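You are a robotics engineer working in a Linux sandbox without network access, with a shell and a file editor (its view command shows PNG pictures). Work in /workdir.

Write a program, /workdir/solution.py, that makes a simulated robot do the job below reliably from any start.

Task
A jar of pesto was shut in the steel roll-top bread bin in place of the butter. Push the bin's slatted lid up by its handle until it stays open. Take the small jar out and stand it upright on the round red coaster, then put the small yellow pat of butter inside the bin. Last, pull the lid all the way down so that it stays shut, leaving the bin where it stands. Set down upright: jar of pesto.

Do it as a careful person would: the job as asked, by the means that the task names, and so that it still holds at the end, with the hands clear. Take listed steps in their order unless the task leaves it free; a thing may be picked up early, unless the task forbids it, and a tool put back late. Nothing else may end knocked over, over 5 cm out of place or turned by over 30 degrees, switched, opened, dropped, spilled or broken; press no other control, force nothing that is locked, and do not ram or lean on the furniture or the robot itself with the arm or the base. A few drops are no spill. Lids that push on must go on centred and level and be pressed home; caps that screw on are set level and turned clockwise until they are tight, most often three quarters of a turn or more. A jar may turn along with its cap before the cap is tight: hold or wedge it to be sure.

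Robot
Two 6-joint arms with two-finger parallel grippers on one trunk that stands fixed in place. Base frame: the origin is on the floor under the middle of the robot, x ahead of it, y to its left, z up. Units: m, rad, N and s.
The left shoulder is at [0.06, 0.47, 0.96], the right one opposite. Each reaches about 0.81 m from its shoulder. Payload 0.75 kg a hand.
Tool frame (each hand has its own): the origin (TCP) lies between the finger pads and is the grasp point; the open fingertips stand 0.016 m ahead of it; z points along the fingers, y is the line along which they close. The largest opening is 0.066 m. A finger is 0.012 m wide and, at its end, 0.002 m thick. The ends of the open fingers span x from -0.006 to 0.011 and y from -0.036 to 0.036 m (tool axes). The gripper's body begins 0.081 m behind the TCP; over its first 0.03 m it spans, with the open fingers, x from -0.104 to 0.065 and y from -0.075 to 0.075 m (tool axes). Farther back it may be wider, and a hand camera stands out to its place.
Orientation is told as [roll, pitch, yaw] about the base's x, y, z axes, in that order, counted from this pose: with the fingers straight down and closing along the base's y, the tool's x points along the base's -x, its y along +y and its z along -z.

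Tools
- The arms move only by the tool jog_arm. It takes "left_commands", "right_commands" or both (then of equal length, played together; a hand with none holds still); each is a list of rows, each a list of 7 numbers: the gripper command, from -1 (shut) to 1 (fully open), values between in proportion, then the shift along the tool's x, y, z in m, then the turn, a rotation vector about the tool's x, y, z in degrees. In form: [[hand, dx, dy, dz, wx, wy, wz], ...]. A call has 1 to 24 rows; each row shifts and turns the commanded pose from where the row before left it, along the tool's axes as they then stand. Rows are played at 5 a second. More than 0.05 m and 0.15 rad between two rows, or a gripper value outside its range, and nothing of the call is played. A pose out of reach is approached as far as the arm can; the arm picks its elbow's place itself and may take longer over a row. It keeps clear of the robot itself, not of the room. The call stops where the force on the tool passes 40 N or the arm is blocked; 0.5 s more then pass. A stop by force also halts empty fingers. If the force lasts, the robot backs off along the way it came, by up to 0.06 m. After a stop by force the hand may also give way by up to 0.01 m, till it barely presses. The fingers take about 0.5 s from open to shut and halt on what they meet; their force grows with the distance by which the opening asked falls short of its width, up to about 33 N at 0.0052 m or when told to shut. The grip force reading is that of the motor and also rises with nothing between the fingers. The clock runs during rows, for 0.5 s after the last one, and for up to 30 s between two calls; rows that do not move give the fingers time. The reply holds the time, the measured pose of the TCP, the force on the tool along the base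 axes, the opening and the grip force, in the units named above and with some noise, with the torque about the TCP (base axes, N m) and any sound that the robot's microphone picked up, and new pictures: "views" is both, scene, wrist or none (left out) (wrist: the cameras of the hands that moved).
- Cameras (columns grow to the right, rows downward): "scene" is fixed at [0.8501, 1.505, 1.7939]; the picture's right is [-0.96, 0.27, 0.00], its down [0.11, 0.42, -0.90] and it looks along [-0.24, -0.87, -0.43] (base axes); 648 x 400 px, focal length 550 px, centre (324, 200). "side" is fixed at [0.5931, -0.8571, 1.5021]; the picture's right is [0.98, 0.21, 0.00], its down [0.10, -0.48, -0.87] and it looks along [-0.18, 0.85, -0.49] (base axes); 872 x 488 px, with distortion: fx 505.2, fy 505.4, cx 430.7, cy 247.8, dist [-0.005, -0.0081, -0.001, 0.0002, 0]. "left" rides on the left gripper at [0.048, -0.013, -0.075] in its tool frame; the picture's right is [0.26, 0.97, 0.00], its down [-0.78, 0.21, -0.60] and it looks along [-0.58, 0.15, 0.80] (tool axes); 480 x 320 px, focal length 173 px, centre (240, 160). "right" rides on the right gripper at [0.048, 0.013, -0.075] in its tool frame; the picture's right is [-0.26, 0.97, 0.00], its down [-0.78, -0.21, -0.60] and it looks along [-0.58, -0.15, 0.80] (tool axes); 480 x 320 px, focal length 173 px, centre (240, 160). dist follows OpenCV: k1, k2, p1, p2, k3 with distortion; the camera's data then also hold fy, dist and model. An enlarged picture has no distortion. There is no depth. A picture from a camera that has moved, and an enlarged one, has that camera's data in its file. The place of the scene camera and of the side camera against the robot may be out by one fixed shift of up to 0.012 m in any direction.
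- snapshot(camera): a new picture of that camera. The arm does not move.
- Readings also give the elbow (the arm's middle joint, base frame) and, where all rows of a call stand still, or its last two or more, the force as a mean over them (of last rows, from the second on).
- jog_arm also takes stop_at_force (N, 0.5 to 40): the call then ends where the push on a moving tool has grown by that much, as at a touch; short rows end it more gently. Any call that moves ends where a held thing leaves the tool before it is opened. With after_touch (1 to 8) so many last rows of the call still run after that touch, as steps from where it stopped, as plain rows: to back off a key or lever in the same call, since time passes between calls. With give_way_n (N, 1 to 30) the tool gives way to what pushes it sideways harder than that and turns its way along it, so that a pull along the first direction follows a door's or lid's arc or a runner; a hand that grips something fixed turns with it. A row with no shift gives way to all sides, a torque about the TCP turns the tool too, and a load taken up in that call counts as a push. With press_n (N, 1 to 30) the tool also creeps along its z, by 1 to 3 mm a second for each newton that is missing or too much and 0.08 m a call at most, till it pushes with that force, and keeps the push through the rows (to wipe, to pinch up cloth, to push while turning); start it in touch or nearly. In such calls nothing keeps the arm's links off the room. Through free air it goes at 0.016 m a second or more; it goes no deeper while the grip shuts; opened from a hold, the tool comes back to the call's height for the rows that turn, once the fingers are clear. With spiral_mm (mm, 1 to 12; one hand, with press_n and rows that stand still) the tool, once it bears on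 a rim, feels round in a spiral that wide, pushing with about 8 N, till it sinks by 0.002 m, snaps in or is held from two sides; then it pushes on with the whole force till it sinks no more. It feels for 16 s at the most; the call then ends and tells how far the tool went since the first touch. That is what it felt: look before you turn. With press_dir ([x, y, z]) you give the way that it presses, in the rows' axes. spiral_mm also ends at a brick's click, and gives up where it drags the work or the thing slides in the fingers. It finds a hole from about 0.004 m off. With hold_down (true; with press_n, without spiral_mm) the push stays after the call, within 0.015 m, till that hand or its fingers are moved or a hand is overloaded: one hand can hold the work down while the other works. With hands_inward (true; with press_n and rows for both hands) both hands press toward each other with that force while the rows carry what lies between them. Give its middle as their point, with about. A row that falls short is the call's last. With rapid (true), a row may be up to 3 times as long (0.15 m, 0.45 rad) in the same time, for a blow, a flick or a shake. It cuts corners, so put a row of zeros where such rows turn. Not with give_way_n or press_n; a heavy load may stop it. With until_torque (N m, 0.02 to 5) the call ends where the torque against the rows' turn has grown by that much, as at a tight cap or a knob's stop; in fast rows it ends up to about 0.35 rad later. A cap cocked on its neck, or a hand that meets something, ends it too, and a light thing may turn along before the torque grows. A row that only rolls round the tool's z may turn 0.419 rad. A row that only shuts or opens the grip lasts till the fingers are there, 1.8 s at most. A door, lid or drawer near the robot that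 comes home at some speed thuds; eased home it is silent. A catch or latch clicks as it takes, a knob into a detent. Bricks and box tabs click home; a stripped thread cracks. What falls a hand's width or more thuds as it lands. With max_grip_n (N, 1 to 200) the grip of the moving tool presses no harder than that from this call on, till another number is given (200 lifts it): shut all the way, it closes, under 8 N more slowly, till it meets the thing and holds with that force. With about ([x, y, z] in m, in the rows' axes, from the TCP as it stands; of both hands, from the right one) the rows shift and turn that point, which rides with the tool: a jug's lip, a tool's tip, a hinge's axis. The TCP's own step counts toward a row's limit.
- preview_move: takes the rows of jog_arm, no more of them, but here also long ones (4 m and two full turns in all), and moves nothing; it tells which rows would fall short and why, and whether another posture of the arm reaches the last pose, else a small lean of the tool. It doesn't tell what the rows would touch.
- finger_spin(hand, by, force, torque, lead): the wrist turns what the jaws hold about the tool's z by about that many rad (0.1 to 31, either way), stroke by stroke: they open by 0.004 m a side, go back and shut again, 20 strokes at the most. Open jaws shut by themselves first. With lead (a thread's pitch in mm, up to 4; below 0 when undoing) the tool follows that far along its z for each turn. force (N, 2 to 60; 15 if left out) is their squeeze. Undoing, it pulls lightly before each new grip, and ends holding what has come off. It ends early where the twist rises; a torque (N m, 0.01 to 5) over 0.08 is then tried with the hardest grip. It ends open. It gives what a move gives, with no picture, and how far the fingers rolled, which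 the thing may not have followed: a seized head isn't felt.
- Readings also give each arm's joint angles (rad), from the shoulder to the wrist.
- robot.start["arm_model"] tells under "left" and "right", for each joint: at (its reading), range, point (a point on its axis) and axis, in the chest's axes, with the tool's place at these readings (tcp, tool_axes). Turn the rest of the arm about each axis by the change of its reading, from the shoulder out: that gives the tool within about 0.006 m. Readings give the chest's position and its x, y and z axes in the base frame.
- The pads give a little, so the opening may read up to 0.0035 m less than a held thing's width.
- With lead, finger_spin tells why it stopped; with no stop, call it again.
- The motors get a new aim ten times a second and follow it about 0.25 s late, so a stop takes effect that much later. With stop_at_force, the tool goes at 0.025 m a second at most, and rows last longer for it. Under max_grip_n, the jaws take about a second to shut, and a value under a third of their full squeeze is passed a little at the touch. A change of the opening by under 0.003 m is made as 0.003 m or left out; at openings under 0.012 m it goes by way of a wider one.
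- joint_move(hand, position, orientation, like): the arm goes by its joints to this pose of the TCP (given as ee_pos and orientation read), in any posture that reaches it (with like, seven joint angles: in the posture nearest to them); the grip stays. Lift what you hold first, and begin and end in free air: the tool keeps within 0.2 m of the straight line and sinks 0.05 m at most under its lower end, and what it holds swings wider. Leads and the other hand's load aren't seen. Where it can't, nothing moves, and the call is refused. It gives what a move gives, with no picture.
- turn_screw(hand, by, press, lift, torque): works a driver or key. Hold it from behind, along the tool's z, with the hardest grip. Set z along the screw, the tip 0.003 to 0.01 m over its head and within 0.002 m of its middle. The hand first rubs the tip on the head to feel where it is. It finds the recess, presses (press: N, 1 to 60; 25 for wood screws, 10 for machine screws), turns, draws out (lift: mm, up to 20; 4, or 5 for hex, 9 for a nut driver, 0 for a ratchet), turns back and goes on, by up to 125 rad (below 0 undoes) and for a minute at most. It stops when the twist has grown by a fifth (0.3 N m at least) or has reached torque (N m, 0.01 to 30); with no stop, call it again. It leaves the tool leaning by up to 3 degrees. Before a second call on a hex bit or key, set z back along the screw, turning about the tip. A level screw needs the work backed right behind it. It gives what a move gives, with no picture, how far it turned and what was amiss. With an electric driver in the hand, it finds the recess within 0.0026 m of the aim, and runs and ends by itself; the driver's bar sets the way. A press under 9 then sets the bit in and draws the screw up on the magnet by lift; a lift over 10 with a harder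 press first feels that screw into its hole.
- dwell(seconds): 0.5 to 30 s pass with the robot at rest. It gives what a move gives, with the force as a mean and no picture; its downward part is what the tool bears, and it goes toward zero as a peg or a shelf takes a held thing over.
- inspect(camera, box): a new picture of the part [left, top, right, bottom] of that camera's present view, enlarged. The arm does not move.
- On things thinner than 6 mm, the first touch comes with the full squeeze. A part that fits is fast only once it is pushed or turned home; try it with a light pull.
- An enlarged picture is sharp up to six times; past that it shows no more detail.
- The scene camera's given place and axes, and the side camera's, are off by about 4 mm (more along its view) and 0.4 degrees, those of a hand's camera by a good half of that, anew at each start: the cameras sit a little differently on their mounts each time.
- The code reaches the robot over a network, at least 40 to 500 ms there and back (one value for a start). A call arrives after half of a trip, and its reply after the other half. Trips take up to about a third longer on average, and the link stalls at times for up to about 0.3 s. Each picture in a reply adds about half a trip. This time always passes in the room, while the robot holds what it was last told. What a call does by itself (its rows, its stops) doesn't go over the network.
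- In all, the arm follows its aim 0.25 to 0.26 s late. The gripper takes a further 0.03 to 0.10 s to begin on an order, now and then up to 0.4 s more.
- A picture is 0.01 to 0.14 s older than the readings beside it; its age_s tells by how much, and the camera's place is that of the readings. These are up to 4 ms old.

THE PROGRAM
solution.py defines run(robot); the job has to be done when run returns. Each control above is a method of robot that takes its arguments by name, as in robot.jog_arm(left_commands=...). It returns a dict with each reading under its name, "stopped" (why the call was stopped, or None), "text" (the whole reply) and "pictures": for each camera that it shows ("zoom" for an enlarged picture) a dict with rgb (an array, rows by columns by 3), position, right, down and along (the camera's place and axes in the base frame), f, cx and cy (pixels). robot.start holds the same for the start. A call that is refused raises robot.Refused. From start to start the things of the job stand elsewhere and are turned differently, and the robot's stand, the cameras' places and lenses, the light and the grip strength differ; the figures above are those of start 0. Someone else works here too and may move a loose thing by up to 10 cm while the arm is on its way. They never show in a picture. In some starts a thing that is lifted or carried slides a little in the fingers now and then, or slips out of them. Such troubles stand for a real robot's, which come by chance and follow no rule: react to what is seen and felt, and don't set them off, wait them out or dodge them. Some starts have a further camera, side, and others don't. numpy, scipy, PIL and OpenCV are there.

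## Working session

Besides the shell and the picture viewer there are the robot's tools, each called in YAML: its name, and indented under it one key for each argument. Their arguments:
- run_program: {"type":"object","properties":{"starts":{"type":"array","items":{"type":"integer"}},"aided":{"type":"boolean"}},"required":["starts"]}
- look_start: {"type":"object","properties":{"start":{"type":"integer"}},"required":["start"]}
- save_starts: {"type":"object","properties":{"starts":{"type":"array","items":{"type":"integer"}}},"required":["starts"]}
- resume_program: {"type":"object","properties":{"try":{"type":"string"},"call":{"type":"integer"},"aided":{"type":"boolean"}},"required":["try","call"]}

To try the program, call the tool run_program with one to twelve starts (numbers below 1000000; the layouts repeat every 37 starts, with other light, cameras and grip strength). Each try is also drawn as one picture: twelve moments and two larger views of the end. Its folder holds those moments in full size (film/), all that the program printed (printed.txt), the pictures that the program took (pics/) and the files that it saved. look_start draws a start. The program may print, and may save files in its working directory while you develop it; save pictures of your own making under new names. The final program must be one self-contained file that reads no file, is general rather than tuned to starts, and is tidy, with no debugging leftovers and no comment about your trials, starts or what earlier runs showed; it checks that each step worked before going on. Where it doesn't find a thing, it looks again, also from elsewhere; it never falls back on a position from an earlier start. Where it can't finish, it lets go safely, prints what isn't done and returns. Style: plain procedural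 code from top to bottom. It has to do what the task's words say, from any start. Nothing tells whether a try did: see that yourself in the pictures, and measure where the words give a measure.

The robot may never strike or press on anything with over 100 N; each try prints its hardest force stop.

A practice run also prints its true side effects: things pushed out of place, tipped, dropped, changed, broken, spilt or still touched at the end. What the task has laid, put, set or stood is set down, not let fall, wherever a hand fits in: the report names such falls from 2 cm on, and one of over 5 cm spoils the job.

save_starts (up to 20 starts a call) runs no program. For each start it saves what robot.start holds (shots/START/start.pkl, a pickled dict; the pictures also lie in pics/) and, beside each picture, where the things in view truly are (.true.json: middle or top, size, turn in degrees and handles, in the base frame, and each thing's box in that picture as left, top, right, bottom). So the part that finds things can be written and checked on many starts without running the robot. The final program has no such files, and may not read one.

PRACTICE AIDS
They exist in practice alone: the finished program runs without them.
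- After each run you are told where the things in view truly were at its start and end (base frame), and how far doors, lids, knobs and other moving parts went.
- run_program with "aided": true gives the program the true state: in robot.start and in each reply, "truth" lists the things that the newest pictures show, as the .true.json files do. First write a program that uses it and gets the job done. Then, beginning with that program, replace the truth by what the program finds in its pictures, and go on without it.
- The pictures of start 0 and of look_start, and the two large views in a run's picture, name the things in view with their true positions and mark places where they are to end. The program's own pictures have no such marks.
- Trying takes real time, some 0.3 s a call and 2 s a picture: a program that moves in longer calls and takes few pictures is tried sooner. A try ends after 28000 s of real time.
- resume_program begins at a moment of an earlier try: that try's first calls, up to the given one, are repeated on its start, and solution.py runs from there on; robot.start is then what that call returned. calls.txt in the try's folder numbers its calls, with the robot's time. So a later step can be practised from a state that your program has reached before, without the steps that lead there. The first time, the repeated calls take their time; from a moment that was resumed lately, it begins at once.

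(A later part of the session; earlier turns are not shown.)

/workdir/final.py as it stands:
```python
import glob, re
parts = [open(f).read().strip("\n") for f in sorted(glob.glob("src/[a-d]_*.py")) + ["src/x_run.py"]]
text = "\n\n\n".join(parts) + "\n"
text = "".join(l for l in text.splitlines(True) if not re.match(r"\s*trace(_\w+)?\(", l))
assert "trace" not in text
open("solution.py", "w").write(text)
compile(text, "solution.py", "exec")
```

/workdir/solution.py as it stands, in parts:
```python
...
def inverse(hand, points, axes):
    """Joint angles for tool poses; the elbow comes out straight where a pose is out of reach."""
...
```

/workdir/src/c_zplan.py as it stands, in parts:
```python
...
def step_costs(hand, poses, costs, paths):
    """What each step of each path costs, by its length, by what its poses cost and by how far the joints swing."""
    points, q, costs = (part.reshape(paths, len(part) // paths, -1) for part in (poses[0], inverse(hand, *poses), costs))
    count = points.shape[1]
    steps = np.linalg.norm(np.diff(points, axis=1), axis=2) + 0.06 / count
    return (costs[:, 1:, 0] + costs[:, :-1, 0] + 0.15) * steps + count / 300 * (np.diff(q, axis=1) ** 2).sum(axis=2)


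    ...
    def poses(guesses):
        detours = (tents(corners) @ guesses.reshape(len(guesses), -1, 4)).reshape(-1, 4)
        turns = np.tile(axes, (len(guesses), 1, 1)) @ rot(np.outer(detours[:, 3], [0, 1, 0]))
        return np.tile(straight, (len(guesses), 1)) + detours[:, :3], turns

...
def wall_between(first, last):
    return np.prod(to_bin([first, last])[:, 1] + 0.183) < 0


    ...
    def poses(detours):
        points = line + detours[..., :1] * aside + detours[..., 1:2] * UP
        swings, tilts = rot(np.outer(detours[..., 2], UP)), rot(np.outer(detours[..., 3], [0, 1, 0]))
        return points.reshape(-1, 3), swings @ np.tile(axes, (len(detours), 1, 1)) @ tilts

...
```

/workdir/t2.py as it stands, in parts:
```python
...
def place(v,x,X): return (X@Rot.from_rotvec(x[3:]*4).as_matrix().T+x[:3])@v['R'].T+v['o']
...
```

```bash
cd /workdir && sed -n 880,1290p solution.py
```

```text
    axes = between(start, goal, np.linspace(0, 1, len(line)))[1]
    aside = np.cross(UP, gaussian_filter1d(np.gradient(line, axis=0), 2, axis=0))
    aside /= np.linalg.norm(aside, axis=1, keepdims=True) + 1e-9
    shares = tents(np.linspace(0, len(line) - 1, 6).astype(int))

    def poses(detours):
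        points = line + detours[..., :1] * aside + detours[..., 1:2] * UP
        swings, tilts = rot(np.outer(detours[..., 2], UP)), rot(np.outer(detours[..., 3], [0, 1, 0]))
        return points.reshape(-1, 3), swings @ np.tile(axes, (len(detours), 1, 1)) @ tilts

    def costs_of(detours):
        path = poses(detours)
        costs = trouble(hand, path, body, berth=berths) + peril(hand, *path) + 8 * detours[..., 3].ravel() ** 2
        return step_costs(hand, path, costs, len(detours))

    def score(guesses, stage):
        return -costs_of(shares @ guesses.reshape(len(guesses), -1, 4)).sum(axis=1)

    rough = search(score, np.tile([0.06, 0.025, 0.5, 0.2], 4), range(7), 250, 70)[0]
    points, turns = poses(polish(costs_of, shares @ rough.reshape(-1, 4))[None])
    return list(zip(points, turns))[1:]


def easiest(cost_of, spread, fuss):
    """The variation of up to `spread` that costs least, where going to the limit of one costs `fuss`; and its cost."""
    def score(guesses, stage):
        return -cost_of(*guesses.T) - fuss * ((guesses / spread) ** 2 + (guesses / spread) ** 12).sum(axis=1) / 2

    best, fit = search(score, np.array(spread), range(6), 600, 150)
    return best, -fit


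def view_of(hand, target, distance, pitch, turn):
    """A pose near the one asked for, from which the hand's camera sees the target between the open fingers."""
    body = body_of(hand)

    def pose(farther, steeper, turned):
        axes = tool_axes(heading_to(hand, target) + turn + turned, pitch + steeper)
        seen = np.multiply.outer(distance + farther, [-0.25, 0, 0.97]) + [0.048, 0, -0.075]
        return target - np.einsum("...ij,...j->...i", axes, seen), axes

    return pose(*easiest(lambda *change: trouble(hand, pose(*change), body), [0.1, 30, 40], 1.0)[0])


def bring_out(robot, hand):
    """Make room for this hand by sending the other one home."""
    for other, arm in ARM.items():
        if other != hand and norm(arm["read"][0] - arm["home"][0]) > 0.08:
            go(robot, other, arm["home"], within=0.03)


# ---------------------------------------------------------------- the lid

def handle_pose(angle, back=0.0, above=0.0):
    """The left tool's pose for holding the handle's bar with the lid at `angle`, or short of that by `back`."""
    bar = with_lid(BAR, angle)
    way = bar - to_bin(SHOULDER["left"])
    slant = np.radians(max(-32, np.degrees(np.arctan2(way[1], way[0])) + np.interp(angle, [1.0, 1.8], [28, 10])))
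    pitch = np.radians(np.interp(angle, [0, LID_OPEN], [15, 37]))
    closing = np.array([np.sin(pitch), 0, np.cos(pitch)])
    fingers = np.array([np.cos(slant) * np.cos(pitch), np.sin(slant), -np.cos(slant) * np.sin(pitch)])
    axes = np.c_[np.cross(closing, fingers), closing, fingers]
    return from_bin(bar - (back + 0.002) * fingers + above * closing), bin_pose()[1] @ axes


def handle_arc(start, end):
    return [handle_pose(angle) for angle in np.linspace(start, end, int(abs(end - start) / 0.1) + 2)[1:]]


def angle_in_hand():
    """The lid's angle, told from where the left hand holds its handle."""
    x, _, z = to_bin(true_pose("left")[0]) - HINGE
    return np.arctan2(z, -x) - np.arctan2(BAR[2] - HINGE[2], -BAR[0])


def see_bin(robot, hand):
    """Look at the bin, from elsewhere too if need be, and learn how its lid stands. False if no view shows it."""
    bring_out(robot, hand)
    expected, front = KNOWN[LID], from_bin([-0.09, -0.02 * SIDE[hand], 0.06])
    for pitch, distance, turn in ((57, 0.26, 25), (45, 0.3, 10), (65, 0.33, 35)):
        KNOWN[LID] = expected
        set_fingers(robot, hand, WIDEST)
        go(robot, hand, view_of(hand, front, distance, pitch, -turn * SIDE[hand]), within=0.03)
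        for angle in (expected, 0.0 if expected > 0.8 else LID_OPEN):
            KNOWN[LID] = angle
            if sight_on_bin(robot, hand):
                return True
        doubt_bin(0.01, 0.1)
    KNOWN[LID] = expected
    return False


def holds_handle():
    return 0.002 < ARM["left"]["opening"] < 0.013


def swing_lid(robot, goal):
    """Take the handle with the left hand, lead it along its arc to `goal` and let go."""
    above = 0.002 * KNOWN[LID] / LID_OPEN
    set_fingers(robot, "left", 0.034 if KNOWN[LID] < 0.8 else 0.026)
    if not go(robot, "left", handle_pose(KNOWN[LID], APPROACH, above), within=0.005):
        return
    if KNOWN[LID] < 0.1:
        sight_on_bin(robot, "left")
    move(robot, "left", [handle_pose(KNOWN[LID], 0.0, above)], 0.05, 0.003)
    set_fingers(robot, "left", 0.0, 5)
    angle = KNOWN[LID]
    for stop, speed in ((goal + 0.2 * np.sign(angle - goal), 0.07), (goal, 0.015)):
        for attempt in range(3):
            if not holds_handle():
                break
            stopped = travel(robot, "left", handle_arc(angle, stop), speed, free=False)
            angle = angle_in_hand() if stopped else stop
            if not stopped:
                break
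    if goal == 0 and holds_handle():
        point, axes = handle_pose(0.0)
        travel(robot, "left", [(point - 0.009 * UP, axes)], 0.01, free=False)
    KNOWN[LID] = np.clip(angle_in_hand(), 0, LID_OPEN + 0.03)
    doubt_bin(0.002, 0.02)
    set_fingers(robot, "left", 0.03 if KNOWN[LID] < 0.8 else 0.02)
    move(robot, "left", [handle_pose(KNOWN[LID], APPROACH, 0.003 * KNOWN[LID] / LID_OPEN)], 0.05)


def set_lid(robot, goal, slack):
    """Swing the lid until a look shows it staying within `slack` of the goal. False if that doesn't come about."""
    for attempt in range(4):
        if not see_bin(robot, "left"):
            return False
        if abs(KNOWN[LID] - goal) < slack:
            return True
        if attempt < 3:
            swing_lid(robot, goal)
    return False


# ---------------------------------------------------------------- carrying the jar and the butter

def hold_pose(name, foot, heading, pitch, pad):
    """The tool's pose for holding a thing that stands at `foot`, with the TCP short of its middle by `pad`."""
    axes = tool_axes(heading, pitch)
    return foot + HOLD[name]["height"] * UP - columns(pad) * axes[..., 2], axes


def hold_trouble(hand, name, opening, foot, heading, pitch, pad):
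    body = hand_points(hand, opening)
    body = body[body[:, 2] < -0.02]
    return sum(trouble(hand, hold_pose(name, foot + up * UP, heading, pitch, pad + back), body, name)
               for up, back in ((0, 0), (LIFT, 0), (0, APPROACH))) / 1.5


def plan_leg(hand, name, thing, target, room=(0, 0)):
    """The easiest way for one hand to take a thing to within `room` of the target: its poses' terms and a cost."""
    hold = HOLD[name]

    def plan(steeper, first, last, tilt, tips, x, y):
        foot = target + columns(x * room[0], y * room[1], 0) @ bin_pose()[1].T
        pitch, pad = hold["pitch"] + steeper, hold["pad"] + np.maximum(tips, 0) * hold["tips"]
        return ((thing["foot"], heading_to(hand, thing["foot"]) + first, pitch, pad),
                (foot, heading_to(hand, target) + last, pitch + tilt * hold["tilt"], pad))

    def cost_of(*change):
        take, put = plan(*change)
        skew = (take[1] - thing["heading"] + 45) % 90 - 45 if name == "butter" else 0
        crowding = hold_trouble(hand, name, hold["wide"], *take) + hold_trouble(hand, name, hold["loose"], *put)
        return crowding + (skew / 18) ** 2 + 300 * (take[3] - hold["pad"])

    best, cost = easiest(cost_of, [16, 65, 65, 1, 1, 1, 1], 0.5)
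    take, put = plan(*best)
    return {"hand": hand, "take": take, "put": put, "cost": cost}


def direct_leg(name, thing, target, room=(0, 0)):
    return min((plan_leg(hand, name, thing, target, room) for hand in ARM), key=lambda leg: leg["cost"])


def next_leg(name, thing, target, room):
    """The first leg of the easiest way to the target: straight there, or by a stop where it is gripped anew."""
    legs = [dict(direct_leg(name, thing, target, room), last=True)]
    if legs[0]["cost"] > 1.5:
        stops = [from_bin([SIZE[name][0] - 0.112, y, BIN_FLOOR]) for y in (-0.08, -0.1, -0.12, -0.135)]
        stops += [np.r_[KNOWN[0] - 0.075, from_bin([-0.075, y, 0])[1], COUNTER] for y in (-0.24, -0.27, -0.3, -0.4)]
        for foot in stops:
            if all(norm((foot - THINGS[other]["foot"])[:2]) > (0.02 if other == name else 0.075) for other in THINGS):
                leg = direct_leg(name, thing, foot)
                onward = direct_leg(name, {"foot": foot, "heading": leg["put"][1]}, target, room)
                legs.append(dict(leg, cost=leg["cost"] + onward["cost"] + 0.7, last=False))
    return min(legs, key=lambda leg: leg["cost"])


def find(robot, hand, name, near=False):
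    """Look for a thing where it was last seen, then all over. Returns all that its picture shows, or nothing."""
    angles = ((0.13, 40, 0),) * near + ((0.24, 55, 0), (0.32, 65, -20))
    views = [(hand, THINGS[name]["foot"], *how) for how in angles] if name in THINGS else []
    places = (-0.06, -0.3, -0.45, -0.6, 0.08) if name == "jar" else (-0.3, -0.45, -0.6, -0.06, 0.08)
    views += [("right", from_bin([-0.03, y, 0.0]), 0.32, 55, turn) for turn in (-10, -35) for y in places]
    for hand, target, distance, pitch, turn in views:
        bring_out(robot, hand)
        set_fingers(robot, hand, WIDEST)
        go(robot, hand, view_of(hand, target + 0.02 * UP, distance, pitch, turn * SIDE[hand]), within=0.03)
        seen = look(robot, hand, name)
        if name in seen:
            return seen
    return {}


def let_go(robot, hand, width):
    """Open the fingers and draw them straight back."""
    ARM[hand]["load"] = np.zeros((0, 3))
    set_fingers(robot, hand, width)
    point, axes = true_pose(hand)
    move(robot, hand, [(point - APPROACH * axes[:, 2] + 0.004 * UP, axes)], 0.05)


def place_below(hand, name, pitch, pad):
    """The terms of the pose for putting the held thing straight down, and whether there is room for that."""
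    point, axes = true_pose(hand)
    foot = on_ground(point + pad * axes[:, 2], name)
    heading = np.degrees(np.arctan2(axes[1, 2], axes[0, 2]))
    to_wall = abs(abs(to_bin(foot)[1]) - 0.183) - 0.005
    to_rim = abs(norm((foot - THINGS["coaster"]["foot"])[:2]) - COASTER_RADIUS)
    solid = foot[0] > counter_edge() + 0.03 and min(to_wall, to_rim) > SIZE[name][0]
    roomy = hold_trouble(hand, name, HOLD[name]["loose"], foot, np.array([heading]), pitch, pad) < 2 * TIGHT
    return (foot, heading, pitch, pad), solid and roomy


def put_down(robot, hand, name, foot, heading, pitch, pad):
    """Lower the held thing, if it is still there, till it bears on what is under it; then let go."""
    point, axes = hold_pose(name, foot, heading, pitch, pad)
    first, last = true_pose(hand)[0][2], point[2] - 0.004
    for height in np.linspace(first, last, int(abs(first - last) / 0.008) + 2)[1:]:
        point[2] = height
        if ARM[hand]["opening"] < 0.01 or travel(robot, hand, [(point, axes)], 0.025, free=False):
            break
        if true_pose(hand)[0][2] > height + 0.008:
            break
    THINGS[name] = {"foot": foot, "heading": heading, "range": 1.0}
    let_go(robot, hand, HOLD[name]["loose"])


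def line_up(robot, hand, name, planned, heading, pitch, pad):
    """Close in on the thing with the open hand, looking after each step. False if it isn't where it was planned for."""
    foot, close = planned, False
    for attempt in range(4):
        pose = hold_pose(name, foot, heading, pitch, pad + (0.045 if close else APPROACH))
        if not (move(robot, hand, [pose], 0.05, 0.003) if close else go(robot, hand, pose, within=0.006)):
            return False
        if name not in look(robot, hand, name) or norm(THINGS[name]["foot"] - planned) > 0.025:
            return False
        agrees, foot = norm(THINGS[name]["foot"] - foot) < 0.009, THINGS[name]["foot"]
        if agrees and close:
            return True
        close = agrees
    return False


def note_grip(robot, hand, name, load):
    """Keep how the thing sits in the hand: its points in tool axes, the opening and where the camera sees it."""
    ARM[hand].update(load=load, held=ARM[hand]["opening"])
    ARM[hand]["row"] = held_row(robot, hand, name)


def slide_of(robot, hand, name):
    """How far the held thing has sunk in the fingers since its grip was noted; 0 if too little to matter."""
    slide = min(np.nan_to_num(ARM[hand]["row"] - held_row(robot, hand, name)) / 2000, 0.025)
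    return max(slide, 0.008) if has_slipped(hand) else slide * (slide > 0.006)


def pick_up(robot, hand, name, planned, heading, pitch, pad):
    """Grip the thing and lift it. True if it is in the hand then."""
    arm, hold = ARM[hand], HOLD[name]
    bring_out(robot, hand)
    set_fingers(robot, hand, hold["wide"])
    if not line_up(robot, hand, name, planned, heading, pitch, pad):
        let_go(robot, hand, hold["wide"])
        return False
    foot = THINGS[name]["foot"]
    point, axes = hold_pose(name, foot, heading, pitch, pad)
    travel(robot, hand, [(point, axes)], 0.04, free=False)
    if set_fingers(robot, hand, 0.0, hold["force"]) > hold["width"] + 0.008:
        travel(robot, hand, [(point + 0.004 * UP, axes)], 0.005, free=False)
    if abs(arm["opening"] - hold["width"]) > 0.012:
        let_go(robot, hand, hold["wide"])
        return False
    note_grip(robot, hand, name, (shape_of(name) + foot - point) @ axes)
    del THINGS[name]
    travel(robot, hand, [(point + LIFT * UP, axes)], 0.035)
    if slide_of(robot, hand, name):
        put_down(robot, hand, name, *place_below(hand, name, pitch, pad)[0])
        return False
    return True


def haul(robot, hand, name, goal):
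    """Take the load to a pose, checking the grip every few centimetres over the counter. True if it got there."""
    stretch = []
    for pose in route_with_load(hand, true_pose(hand), goal, HOLD[name]["berth"])[:-1]:
        stretch.append(pose)
        if len(stretch) >= 4 and pose[0][0] > counter_edge() + 0.008:
            if not move(robot, hand, stretch, 0.08, 0.008) or slide_of(robot, hand, name):
                return False
            stretch = []
    return move(robot, hand, stretch + [goal], 0.08, 0.004)


def carry(robot, name, leg):
    """Pick a thing up and put it down as planned; sooner if the way is barred, or if it slides short of the wall."""
    hand, arm, sunk, barred = leg["hand"], ARM[leg["hand"]], 0.0, 0
    if not pick_up(robot, hand, name, *leg["take"]):
        return
    for attempt in range(8):
        foot, heading, pitch, pad = place = leg["put"] if barred < 2 else leg["take"]
        if haul(robot, hand, name, hold_pose(name, foot + (HOVER + sunk) * UP, heading, pitch, pad)):
            break
        (place, room), slide = place_below(hand, name, pitch, pad), slide_of(robot, hand, name)
        barred += not slide
        if arm["opening"] < 0.01 or barred > 2 or room and (not slide or wall_between(place[0], foot)):
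            break
        point, axes = true_pose(hand)
        note_grip(robot, hand, name, arm["load"] - slide * axes[2])
        travel(robot, hand, [(point + slide * UP, axes)], 0.035)
        sunk += slide
    put_down(robot, hand, name, *place)


def goal_of(name):
    """Where a thing is to stand, and how much room there is round that spot."""
    if name == "jar":
        return THINGS["coaster"]["foot"] + COASTER_HEIGHT * UP, (0.003, 0.003)
    return from_bin([-0.05, -0.06, BIN_FLOOR]), (0.03, 0.07)


def is_in_place(name, seen):
    if name == "jar":
        return norm((seen["jar"]["foot"] - seen.get("coaster", THINGS["coaster"])["foot"])[:2]) < 0.017
    x, y, _ = to_bin(seen["butter"]["foot"])
    return -0.087 < x < 0.1 and abs(y) < 0.18


def make_way(robot):
    """Move the butter aside if the jar, once on the coaster, would keep the hand from it."""
    for attempt in range(3):
        jar, THINGS["jar"] = THINGS["jar"], {"foot": goal_of("jar")[0]}
        aside = {"foot": np.r_[KNOWN[0] - 0.03, THINGS["coaster"]["foot"][1] - 0.18, COUNTER], "heading": 0.0}
        now, then = (direct_leg("butter", thing, aside["foot"])["cost"] for thing in (THINGS["butter"], aside))
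        THINGS["jar"] = jar
        leg = direct_leg("butter", THINGS["butter"], aside["foot"])
        if now < max(then, leg["cost"]) + 2 or leg["cost"] > WORST:
            return
        carry(robot, "butter", leg)
        find(robot, leg["hand"], "butter")


def bring(robot, name):
    """Carry a thing to its place, leg by leg, until a look shows it there. False if that doesn't come about."""
    hand, near = "right", False
    for attempt in range(12):
        seen = find(robot, hand, name, near)
        if seen and name == "jar" and "coaster" not in seen and is_in_place(name, seen):
            seen.update(find(robot, hand, "coaster"))
        if not seen or is_in_place(name, seen):
            return bool(seen)
        if name == "jar" and not is_in_place("butter", THINGS):
            make_way(robot)
        leg = next_leg(name, THINGS[name], *goal_of(name))
        if name == "jar" and leg["last"]:
            find(robot, leg["hand"], "coaster")
            leg = plan_leg(leg["hand"], name, THINGS[name], *goal_of(name))
        hand, near = leg["hand"], leg["cost"] > (WORST if near else TIGHT)
        if not near and attempt < 11:
            carry(robot, name, leg)
    return False


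# ---------------------------------------------------------------- the job

def do_job(robot):
    """Do the steps in their order. Returns what isn't done, or None."""
    for hand in ARM:
        sight_on_fingers(robot, hand)
    if not any(find_bin(robot) for attempt in range(3)) or not see_bin(robot, "right"):
        return "The bread bin wasn't found; nothing is done."
    if not set_lid(robot, LID_OPEN, np.radians(7)):
        return "The lid doesn't stay open; the jar and the butter aren't moved."
    see_bin(robot, "right")
    for name in ("coaster", "butter"):
        if name not in THINGS and not find(robot, "right", name):
            return f"The {name} wasn't found; the jar and the butter aren't moved and the lid is open."
    if not bring(robot, "jar"):
        return "The jar isn't on the coaster, the butter isn't in the bin and the lid is open."
    if not bring(robot, "butter"):
        return "The butter isn't in the bin and the lid is open."
    if not bring(robot, "jar"):
        return "The jar is no longer on the coaster and the lid is open."
    if not set_lid(robot, 0.0, np.radians(2)):
        return "The lid isn't shut."
    return None


def run(robot):
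    begin(robot)
    undone = do_job(robot)
    for hand, arm in ARM.items():
        go(robot, hand, arm["home"], within=0.03)
    print(undone or "Done: the jar stands on the coaster, the butter is in the bin and the lid is shut.")
```

```bash
cd /workdir && cat calls.py; ls runs/029_start19; grep -n -i "thud" runs/029_start19/*.txt | head; grep -v "^\[.*\] move.* 0 \|known\|fingers" runs/029_start19/trace.txt | tail -40
```

```text
import pickle,sys,numpy as np
L=pickle.load(open(f'/workdir/runs/{sys.argv[1]}/log.pkl','rb')); a,b=map(float,sys.argv[2:4])
for i,(m,k,r,st) in enumerate(L):
    if 'time_s' in r and a<=r['time_s']<=b and k:
        h='left' if 'left_commands' in k or k.get('camera')=='left' else 'right'
        rows=k.get(h+'_commands',[])
        tr=[(t['name'][:3],t['centre'],t.get('tilt')) for t in r.get('truth') or [] if t['name'] in sys.argv[4:]]
        print(i,r['time_s'],m[:4],h[0],len(rows),'g%.2f'%rows[-1][0] if rows else '',k.get('max_grip_n',''),r[h+'_ee_pos'],'F',r[h+'_wrist_force'],'o',r[h+'_opening'],r[h+'_grasp_force'],(r['stopped'] or '')[:50],*tr)
calls.txt
dbg_002_fit.jpg
dbg_003_fit.jpg
dbg_007_fit.jpg
dbg_010_fit.jpg
dbg_013_fit.jpg
dbg_023_fit.jpg
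dbg_026_fit.jpg
dbg_028_look.jpg
dbg_030_look.jpg
dbg_033_look.jpg
dbg_035_look.jpg
dbg_050_look.jpg
dbg_053_look.jpg
dbg_055_look.jpg
dbg_057_look.jpg
dbg_087_look.jpg
dbg_089_look.jpg
dbg_091_look.jpg
dbg_093_look.jpg
dbg_108_look.jpg
dbg_110_look.jpg
dbg_113_look.jpg
dbg_115_look.jpg
dbg_127_look.jpg
dbg_130_look.jpg
dbg_132_look.jpg
dbg_146_look.jpg
dbg_149_look.jpg
dbg_151_look.jpg
dbg_180_look.jpg
dbg_182_look.jpg
dbg_185_fit.jpg
dbg_198_fit.jpg
film
film.png
log.pkl
pics
printed.txt
solution.py
trace.txt
runs/029_start19/printed.txt:9:[421] !sound heard: thud
runs/029_start19/trace.txt:205:[421] !sound heard: thud
[296] mark 135 butter right 134.0 [15  0  6] 0.0291
[298] mark 137 butter right 133.0 [14  0  6] 0.0291
[298] route right [ 0.04  0.01 -0.02  0.05  0.02  0.01  0.06 -0.15  0.    0.01 -0.21 -0.1
  0.    0.01 -0.02 -0.09] gap 14 (ends 15 20) elbow 0.80 wrist 0.47 roll 1.05
[305] mark 139 butter right 134.0 [15 -1  6] 0.0291
[305] !lost FAULT butter 2 [ 0.017 -0.452  0.045]
[311] mark 141 butter right 110.0 [20 -7 33] 0.0
[311] !lost 0.0 [ True] 0.012 [-0.026 -0.428  0.044]
[311] grip down right butter opening 0.0 tcp-foot [-5.8  1.  44.1]
[321] look 146 right jar 0.51 d0.31 [ 0.019 -0.346] [5 5] | butter 0.95 d0.26 [-0.009 -0.436] [5 5] | coaster 0.69 d0.30 [ 0.01 -0.35] [0 2] |
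[321] plan butter right 1.5
[321] !leg butter right 1.5 [77. 43.] [20. 28.] 0.008 [-0.069 -0.1  ]
[327] look 149 right jar 0.85 d0.24 [ 0.017 -0.343] [2 8] | butter 0.92 d0.16 [-0.008 -0.428] [ 7 13] | coaster 0.71 d0.23 [ 0.012 -0.349] [2 3] |
[330] look 151 right jar 0.84 d0.22 [ 0.017 -0.343] [2 8] | butter 0.93 d0.14 [-0.009 -0.43 ] [ 6 10] | coaster 0.71 d0.21 [ 0.013 -0.349] [2 3] |
[333] grip before right butter opening 0.0563 tcp-foot [ 0.5 -8.1 23.7]
[338] grip gripped right butter opening 0.0237 tcp-foot [ 2.  -5.5 23.6]
[338] mark 154 butter right 134.4000000000001 [15  5  9] 0.0237
[339] mark 156 butter right 152.0 [14  5  8] 0.0237
[339] route right [-0.    0.02  0.16  0.02 -0.    0.01 -0.4   0.08  0.03 -0.   -0.12 -0.04
 -0.    0.01 -0.44 -0.18] gap 14 (ends 16 20) elbow 0.83 wrist 0.41 roll 1.23
[345] mark 158 butter right 139.0 [14  2  7] 0.0237
[348] mark 160 butter right 133.0 [13  2  7] 0.0237
[351] mark 162 butter right 133.0 [14  3  6] 0.0237
[353] mark 164 butter right 134.0 [15  4  5] 0.0237
[355] mark 166 butter right 139.0 [15  3  4] 0.0237
[359] mark 168 butter right 136.0 [15  3  4] 0.0237
[362] mark 170 butter right 136.0 [14  3  4] 0.0237
[369] grip down right butter opening 0.0237 tcp-foot [-4.9 -2.3 22.6]
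[375] route right [-0.03 -0.01  0.05  0.03 -0.04  0.    0.01  0.1 ] gap 17 (ends 17 23) elbow 1.14 wrist 0.75 roll 1.18
[381] look 180 right butter 0.96 d0.25 [-0.071 -0.1  ] [1 4] | coaster 0.35 d0.30 [ 0.014 -0.351] [4 2] |
[384] look 182 right jar 0.96 d0.24 [ 0.013 -0.348] [-1  3] | coaster 0.70 d0.24 [ 0.009 -0.349] [-1  3] |
[384] route right [ 0.01 -0.   -0.   -0.02  0.01  0.   -0.01 -0.03] gap 87 (ends 87 267) elbow 1.50 wrist 0.88 roll 0.02
[391] route left [-0.01  0.03  0.01 -0.05  0.    0.03  0.   -0.01] gap 75 (ends 104 75) elbow 1.59 wrist 1.19 roll 0.41
[396] sight left fit 0.30 matched 124 of 411, 0.9 sigma
[421] !sound heard: thud
[423] !lid -0.2 0.0054 ([0.558, 0.2], -0.0, -0.0)
[434] sight left fit 0.43 matched 180 of 419, 0.9 sigma
[434] route left [ 0.02  0.02 -0.03  0.07  0.01  0.03 -0.   -0.08] gap 126 (ends 135 163) elbow 1.58 wrist 1.19 roll 0.41
[441] route right [ 0.02 -0.   -0.02 -0.15 -0.    0.01 -0.   -0.22] gap 244 (ends 269 266) elbow 1.58 wrist 1.68 roll 0.01
[446] !end
```

```bash
cd /workdir && cat src/z_dev.py; grep -il thud runs/*/printed.txt runs/*/trace.txt | head -30
```

```text
NO_SIDE = False
FAULTS = True
_F = dict(n=0, at=None, done={}, rng=None)
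import pickle as _pickle
_LOG = []
_T = [0.0]
_OUT = []
def trace(*a):
    line = f"[{_T[0]:.0f}] " + " ".join(str(x) for x in a)
    _OUT.append(line)
    if a[0] in ("stopped", "!lost", "!no pick", "!sound"):
        print(line)
def trace_fit(picture, spots, offsets):
    im = cv2.resize(picture["rgb"], None, fx=2, fy=2, interpolation=cv2.INTER_CUBIC)
    for u, o in zip(spots, offsets):
        if np.abs(u).max() < 1000:
            cv2.circle(im, tuple(np.round(u * 2 - .5).astype(int)), 1, (0, 255, 0) if abs(o) < 1 else (255, 0, 0) if o == o else (0, 100, 255), -1)
    trace_picture("fit", im)
def trace_picture(name, im):
    cv2.imwrite(f"dbg_{len(_LOG):03d}_{name}.jpg", np.ascontiguousarray(im[:, :, ::-1]))
def trace_known(hand):
    trace("   known", np.round(KNOWN[:2], 4), np.round(np.degrees(KNOWN[2:4]), 1), np.round(np.degrees(KNOWN[JOINTS[hand]]), 1), np.round(KNOWN[LENS[hand]] * 1000, 1), _lid())
def trace_route(hand, path, axes, body, best):
    g = gaps(path[:, None] + body @ axes.transpose(0, 2, 1)).min(axis=1)
    q = inverse(hand, path, axes)
    trace("route", hand, np.round(best, 2), "gap %.0f (ends %.0f %.0f) elbow %.2f wrist %.2f roll %.2f" % (g.min() * 1000, g[0] * 1000, g[-1] * 1000, q[:, 2].min(), q[:, 4].min(), np.abs(q[:, 3]).max()))
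_NAMES = {"jar": "jar of pesto", "coaster": "cork coaster", "butter": "butter pat"}
_SP = []
def _err(name, foot):
    t, L = _truth(_NAMES[name]), _truth("bread bin lid")
    if not t or not L: return ""
    return np.round(1000 * (to_bin(foot)[:2] - ((np.array(t["centre"]) - L["pivot"]) @ rot(UP * np.arctan2(-L["axis"][0], L["axis"][1])))[:2])).astype(int)
def trace_spot(picture, name, found):
    if found:
        b = max(found, key=lambda one: one["sure"])
        if b["sure"] > 0: _SP.append((name, b))
def trace_look(hand, picture, seen):
    im = cv2.resize(picture["rgb"], None, fx=2, fy=2, interpolation=cv2.INTER_CUBIC)
    cs, _ = cv2.findContours(cv2.resize(picture["hidden"].astype(np.uint8), None, fx=2, fy=2), cv2.RETR_LIST, cv2.CHAIN_APPROX_NONE)
    cv2.drawContours(im, cs, -1, (0, 80, 255), 1)
    out = []
    for name, b in _SP:
        u = project(picture, coloured_part(name) @ rot(UP * np.radians(b["heading"])).T + b["foot"]) * 2
        cv2.polylines(im, [cv2.convexHull(u.astype(np.int32))], True, (0, 255, 0) if name in seen else (255, 0, 255), 1)
        out += [name, "%.2f d%.2f" % (b["sure"], b["range"]), np.round(to_bin(b["foot"])[:2], 3), _err(name, b["foot"]), "|"]
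    _SP.clear()
    trace("look", len(_LOG), hand, *out)
    trace_picture("look", im)
def trace_grip(what, hand, name, foot):
    trace("grip", what, hand, name, "opening", ARM[hand]["opening"], "tcp-foot", np.round((true_pose(hand)[0] - foot) * 1000, 1))
def trace_mark(hand, name, picture, n, e):
    t = _truth(_NAMES[name]); p, a = true_pose(hand)
    trace("mark", len(_LOG), name, hand, None if n is None else np.percentile(n[:, 0], 80), t and np.round((t["centre"] - p) @ a * 1000).astype(int), ARM[hand]["opening"])
def _truth(name):
    for _, _, r, _ in _LOG[::-1]:
        for t in r.get("truth") or []:
            if t["name"] == name: return t
def _lid():
    L = _truth("bread bin lid")
    return L and (L["pivot"][:2], round(float(np.degrees(np.arctan2(-L["axis"][0], L["axis"][1]))), 1), L["now"])
class _Spy:
    def __init__(s, r):
        s.r, s.start, s.Refused = r, r.start, r.Refused
        if NO_SIDE: s.start = dict(r.start, pictures={k: v for k, v in r.start["pictures"].items() if k != "side"})
        _LOG.append(("start", {}, s.start, None))
    def __getattr__(s, n):
        def f(**k):
            import copy
            state = copy.deepcopy((ARM, KNOWN, DOUBT, THINGS))
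            if FAULTS and n == "jog_arm":
                h = "left" if "left_commands" in k else "right"
                if _F["rng"] is None: _F["rng"] = np.random.default_rng(int(s.start["pictures"]["scene"]["rgb"].sum()))
                what = "jar" if ARM[h].get("held", 0) > 0.036 else "butter"
                if not len(ARM[h]["load"]): _F["n"], _F["at"] = 0, None
                else:
                    if _F["at"] is None: _F["at"] = _F["rng"].integers(0, 7) if _F["done"].get(what, 0) < 2 else 99
                    rows = k[h + "_commands"]
                    p, a = true_pose(h)
                    ends = counter_edge() + 0.03 - np.array([p[0], ARM[h]["aim"][0][0]])
                    if _F["n"] >= _F["at"] and True and ends.max() < 0:
                        _F["at"] = 99; _F["done"][what] = _F["done"].get(what, 0) + 1
                        i = len(rows) - 2
                        rows[i][0] = rows[min(i + 1, len(rows) - 1)][0] = 2 * (ARM[h]["held"] + 0.005) / WIDEST - 1
                        rows += [[-1.0] + [0.0] * 6] * (3 if what == "jar" else 6)
                        trace("!lost", "FAULT", what, _F["n"], np.round(to_bin(p), 3))
                    _F["n"] += 1
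            o = getattr(s.r, n)(**k)
            _T[0] = o.get("time_s") or _T[0]
            _LOG.append((n, k, o, state))
            for line in o["text"].split("\n"):
                if "sound" in line.lower() or "heard" in line.lower(): trace("!sound", line)
            return o
        return f
DEEP = 0 and {0: (.043, -.07), 1: (.028, -.128), 2: (.008, -.146), 3: (.038, -.035)}
_bring = bring
def bring(robot, name):
    if DEEP and not _F.get("deep"):
        _F["deep"] = 1
        spot = DEEP[int(robot.start["pictures"]["scene"]["rgb"].sum()) % 4]
        find(robot, "right", "jar")
        leg = direct_leg("jar", THINGS["jar"], from_bin([*spot, BIN_FLOOR]))
        carry(robot, "jar", leg)
        go(robot, leg["hand"], ARM[leg["hand"]]["home"], within=0.03)
        THINGS["jar"] = {"foot": from_bin([-0.048, -0.07, BIN_FLOOR]), "heading": 0, "range": 1.0}
        trace("!deep", spot)
    return _bring(robot, name)
_run = run
def run(robot):
    try:
        _run(_Spy(robot))
    finally:
        trace("!end")
        _pickle.dump(_LOG, open("log.pkl", "wb"))
        open("trace.txt", "w").write("\n".join(_OUT) + "\n")
runs/010_start13/printed.txt
runs/010_start29/printed.txt
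runs/012_start1/printed.txt
runs/014_start76/printed.txt
runs/024_start45/printed.txt
runs/024_start7/printed.txt
runs/029_start19/printed.txt
runs/010_start13/trace.txt
runs/010_start29/trace.txt
runs/012_start1/trace.txt
runs/014_start76/trace.txt
runs/024_start45/trace.txt
runs/024_start7/trace.txt
runs/029_start19/trace.txt
```

```bash
cd /workdir && OMP_NUM_THREADS=1 python3 - <<'E'
import pickle,numpy as np
L=pickle.load(open('runs/029_start19/log.pkl','rb'))
for i,(m,k,r,st) in enumerate(L):
    if 'time_s' in r and 392<=r['time_s']<=436 and k:
        rows=k.get('left_commands',[])
        lid=[t.get('now') for t in r.get('truth') or [] if t['name']=='bread bin lid']
        print(i,r['time_s'],m[:4],len(rows),'g%.2f'%rows[-1][0] if rows else '',k.get('max_grip_n',''),r['left_ee_pos'],'F',r['left_wrist_force'],'o',r['left_opening'],r['left_grasp_force'],(r['stopped'] or '')[:50],lid,[l for l in r['text'].split('\n') if 'sound' in l.lower()])
E
for r in 010_start13 010_start29 012_start1 014_start76 024_start45 024_start7; do echo $r; grep -B2 -A2 -i thud runs/$r/trace.txt | cut -c1-170; done
```

```text
183 396.4 jog_ 11 g1.00  [0.3661, 0.2348, 1.1064] F [-6.0, 8.9, -6.2] o 0.0656 0.0  [101.3] []
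185 399.2 jog_ 3 g-0.21 200 [0.3677, 0.2324, 1.1071] F [-2.0, 2.9, -1.9] o 0.0256 0.0  [101.3] []
186 403.4 jog_ 17 g-0.21  [0.4525, 0.2229, 1.2371] F [-9.7, 6.1, -8.9] o 0.0256 0.1  [101.3] []
187 405.7 jog_ 8 g-0.21  [0.4962, 0.1994, 1.2042] F [-9.9, 4.9, -7.4] o 0.0256 0.1  [101.3] []
188 409.3 jog_ 7 g-1.00 5 [0.4983, 0.199, 1.2025] F [0.3, 0.2, 2.4] o 0.0054 6.8  [104.1] []
189 413.5 jog_ 17 g-1.00  [0.3975, 0.1995, 1.102] F [-1.8, 0.8, 6.2] o 0.0051 3.9  [54.1] []
190 417.5 jog_ 16 g-1.00  [0.402, 0.1942, 0.9772] F [0.6, -4.0, 7.2] o 0.0054 4.3  [11.1] []
191 420.9 jog_ 13 g-1.00  [0.4184, 0.1942, 0.9475] F [-8.1, 7.4, 7.8] o 0.0051 4.4  [-0.0] []
192 422.9 jog_ 6 g-1.00  [0.4206, 0.1936, 0.9465] F [-4.6, 8.1, 12.0] o 0.0054 4.8  [-0.0] []
193 425.3 jog_ 3 g-0.09 200 [0.4207, 0.1936, 0.9466] F [0.5, -0.8, -1.3] o 0.0294 0.1  [-0.0] []
194 427.8 jog_ 8 g-0.09  [0.3642, 0.2056, 0.9604] F [7.0, -9.8, -7.2] o 0.0294 0.0  [-0.0] []
195 429.3 jog_ 3 g1.00 200 [0.364, 0.2063, 0.961] F [6.1, -9.2, -8.4] o 0.0656 0.1  [-0.0] []
196 434.2 jog_ 20 g1.00  [0.363, 0.2319, 1.1056] F [1.1, -1.8, -6.8] o 0.0656 0.2  [-0.0] []
010_start13
[132] !arc 50 hand 50.2 ([0.55, 0.017], 4.6, 50.2) [ 1.3 -0.4  0.3] 0.0058
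[135] !arc 24 hand 24.4 ([0.55, 0.017], 4.6, 24.5) [ 1.4 -0.4  0.7] 0.0055
[138] !sound heard: thud
[138] !arc -2 hand -0.6 ([0.551, 0.017], 4.6, -0.0) [0.8 0.1 4.1] 0.005
[143] move left 0 [ 4.6  2.  -2.9]
010_start29
[103] !arc 50 hand 50.0 ([0.559, 0.249], -0.0, 49.7) [ 0.7 -0.1 -0.8] 0.0049
[106] !arc 24 hand 24.1 ([0.558, 0.25], -0.0, 23.9) [ 1.   0.7 -0.5] 0.0049
[109] !sound heard: thud
[109] !arc -2 hand -0.9 ([0.559, 0.25], -0.0, -0.0) [1.9 2.6 3.6] 0.0042
[112] move left 0 [ 2.9  5.8 -1.7]
012_start1
[274] move left 0 [0.7 0.9 1.1]
[276] move left 0 [-0.1  0.6  0.2]
[292] !sound heard: thud
[292] !lid -2.0 0.0041 ([0.611, 0.199], 0.6, -0.0)
[296] move left 0 [ 2.8  1.9 -1.2]
014_start76
[135] grip gripped right jar opening 0.049 tcp-foot [-1.6 -0.2 44.1]
[137] route right [-0.08 -0.    0.08  0.04 -0.08 -0.05  0.02  0.31] gap 13 (ends 22 25) elbow 1.08 wrist 0.51 roll 0.97
[141] !sound heard: thud
[141] stopped right stopped in row 8 (right hand): the held thing left the tool; the commanded pose is now the measured one
[141] move right 0 [-163.4  123.7   72.9]
024_start45
 -0.09  0.03  0.02  0.03] gap 13 (ends 30 17) elbow 0.89 wrist 0.40 roll 1.02
[269] !lost FAULT butter 8 [-0.124 -0.136  0.049]
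[273] !sound heard: thud
[273] move right 0 [-22.9 -18.9   3.2]
[273] !lost 0.0 [ True] [-0.103 -0.113  0.044]
024_start7
[100] route right [-0.13 -0.01  0.02  0.09 -0.15 -0.03  0.02  0.16 -0.12 -0.04  0.01  0.19
 -0.05 -0.03  0.01  0.16] gap 14 (ends 22 25) elbow 1.26 wrist 0.44 roll 0.89
[110] !sound heard: thud, thud, thud
[110] stopped right stopped in row 4 (right hand): the held thing left the tool; the commanded pose is now the measured one
[111] move right 0 [-233.5  140.7   22.4]
```

```bash
cd /workdir && cp -r src old/src8 && python3 - <<'E'
import re
def sub(f,a,b):
    t=open(f).read(); assert t.count(a)==1,(f,a,t.count(a)); open(f,'w').write(t.replace(a,b))
sub('src/d_lid.py','(goal, 0.015))','(goal, 0.01))')
sub('src/d_move.py','["foot"])[:2]) < 0.017','["foot"])[:2]) < 0.014')
sub('src/d_move.py','''        if arm["opening"] < 0.01 or barred > 2 or room and (not slide or wall_between(place[0], foot)):
''','''        grip_will_do = 0 < slide < 0.018 - sunk and not wall_between(place[0], foot)
        if arm["opening"] < 0.01 or barred > 2 or room and not grip_will_do:
''')
sub('src/d_move.py','"""Pick a thing up and put it down as planned; sooner if the way is barred, or if it slides short of the wall."""','"""Pick a thing up and put it down as planned; sooner if the way is barred or it slides too much to go on."""')
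sub('src/c_zplan.py','''    points, q, costs = (part.reshape(paths, len(part) // paths, -1) for part in (poses[0], inverse(hand, *poses), costs))
    count = points.shape[1]
''','''    count = len(costs) // paths
    points, q, costs = (part.reshape(paths, count, -1) for part in (poses[0], inverse(hand, *poses), costs))
''')
E
python3 final.py && awk 'length>120{print FILENAME": "FNR": "length}' solution.py; python3 -m pyflakes solution.py 2>&1 | head; python3 - <<'E'
import re,ast
t=open('/workdir/solution.py').read()
tree=ast.parse(t)
names=[n.name for n in tree.body if isinstance(n,ast.FunctionDef)]
for n in tree.body:
    if isinstance(n,ast.Assign):
        for x in ast.walk(n.targets[0]):
            if isinstance(x,ast.Name): names.append(x.id)
print([n for n in names if len(re.findall(r'\b'+n+r'\b',t))<2])
E
grep -n "def carry" -A 22 solution.py
```

```text
python3.13: No module named pyflakes
['run']
1185:def carry(robot, name, leg):
1186-    """Pick a thing up and put it down as planned; sooner if the way is barred or it slides too much to go on."""
1187-    hand, arm, sunk, barred = leg["hand"], ARM[leg["hand"]], 0.0, 0
1188-    if not pick_up(robot, hand, name, *leg["take"]):
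1189-        return
1190-    for attempt in range(8):
1191-        foot, heading, pitch, pad = place = leg["put"] if barred < 2 else leg["take"]
1192-        if haul(robot, hand, name, hold_pose(name, foot + (HOVER + sunk) * UP, heading, pitch, pad)):
1193-            break
1194-        (place, room), slide = place_below(hand, name, pitch, pad), slide_of(robot, hand, name)
1195-        barred += not slide
1196-        grip_will_do = 0 < slide < 0.018 - sunk and not wall_between(place[0], foot)
1197-        if arm["opening"] < 0.01 or barred > 2 or room and not grip_will_do:
1198-            break
1199-        point, axes = true_pose(hand)
1200-        note_grip(robot, hand, name, arm["load"] - slide * axes[2])
1201-        travel(robot, hand, [(point + slide * UP, axes)], 0.035)
1202-        sunk += slide
1203-    put_down(robot, hand, name, *place)
1204-
1205-
1206-def goal_of(name):
1207-    """Where a thing is to stand, and how much room there is round that spot."""
```

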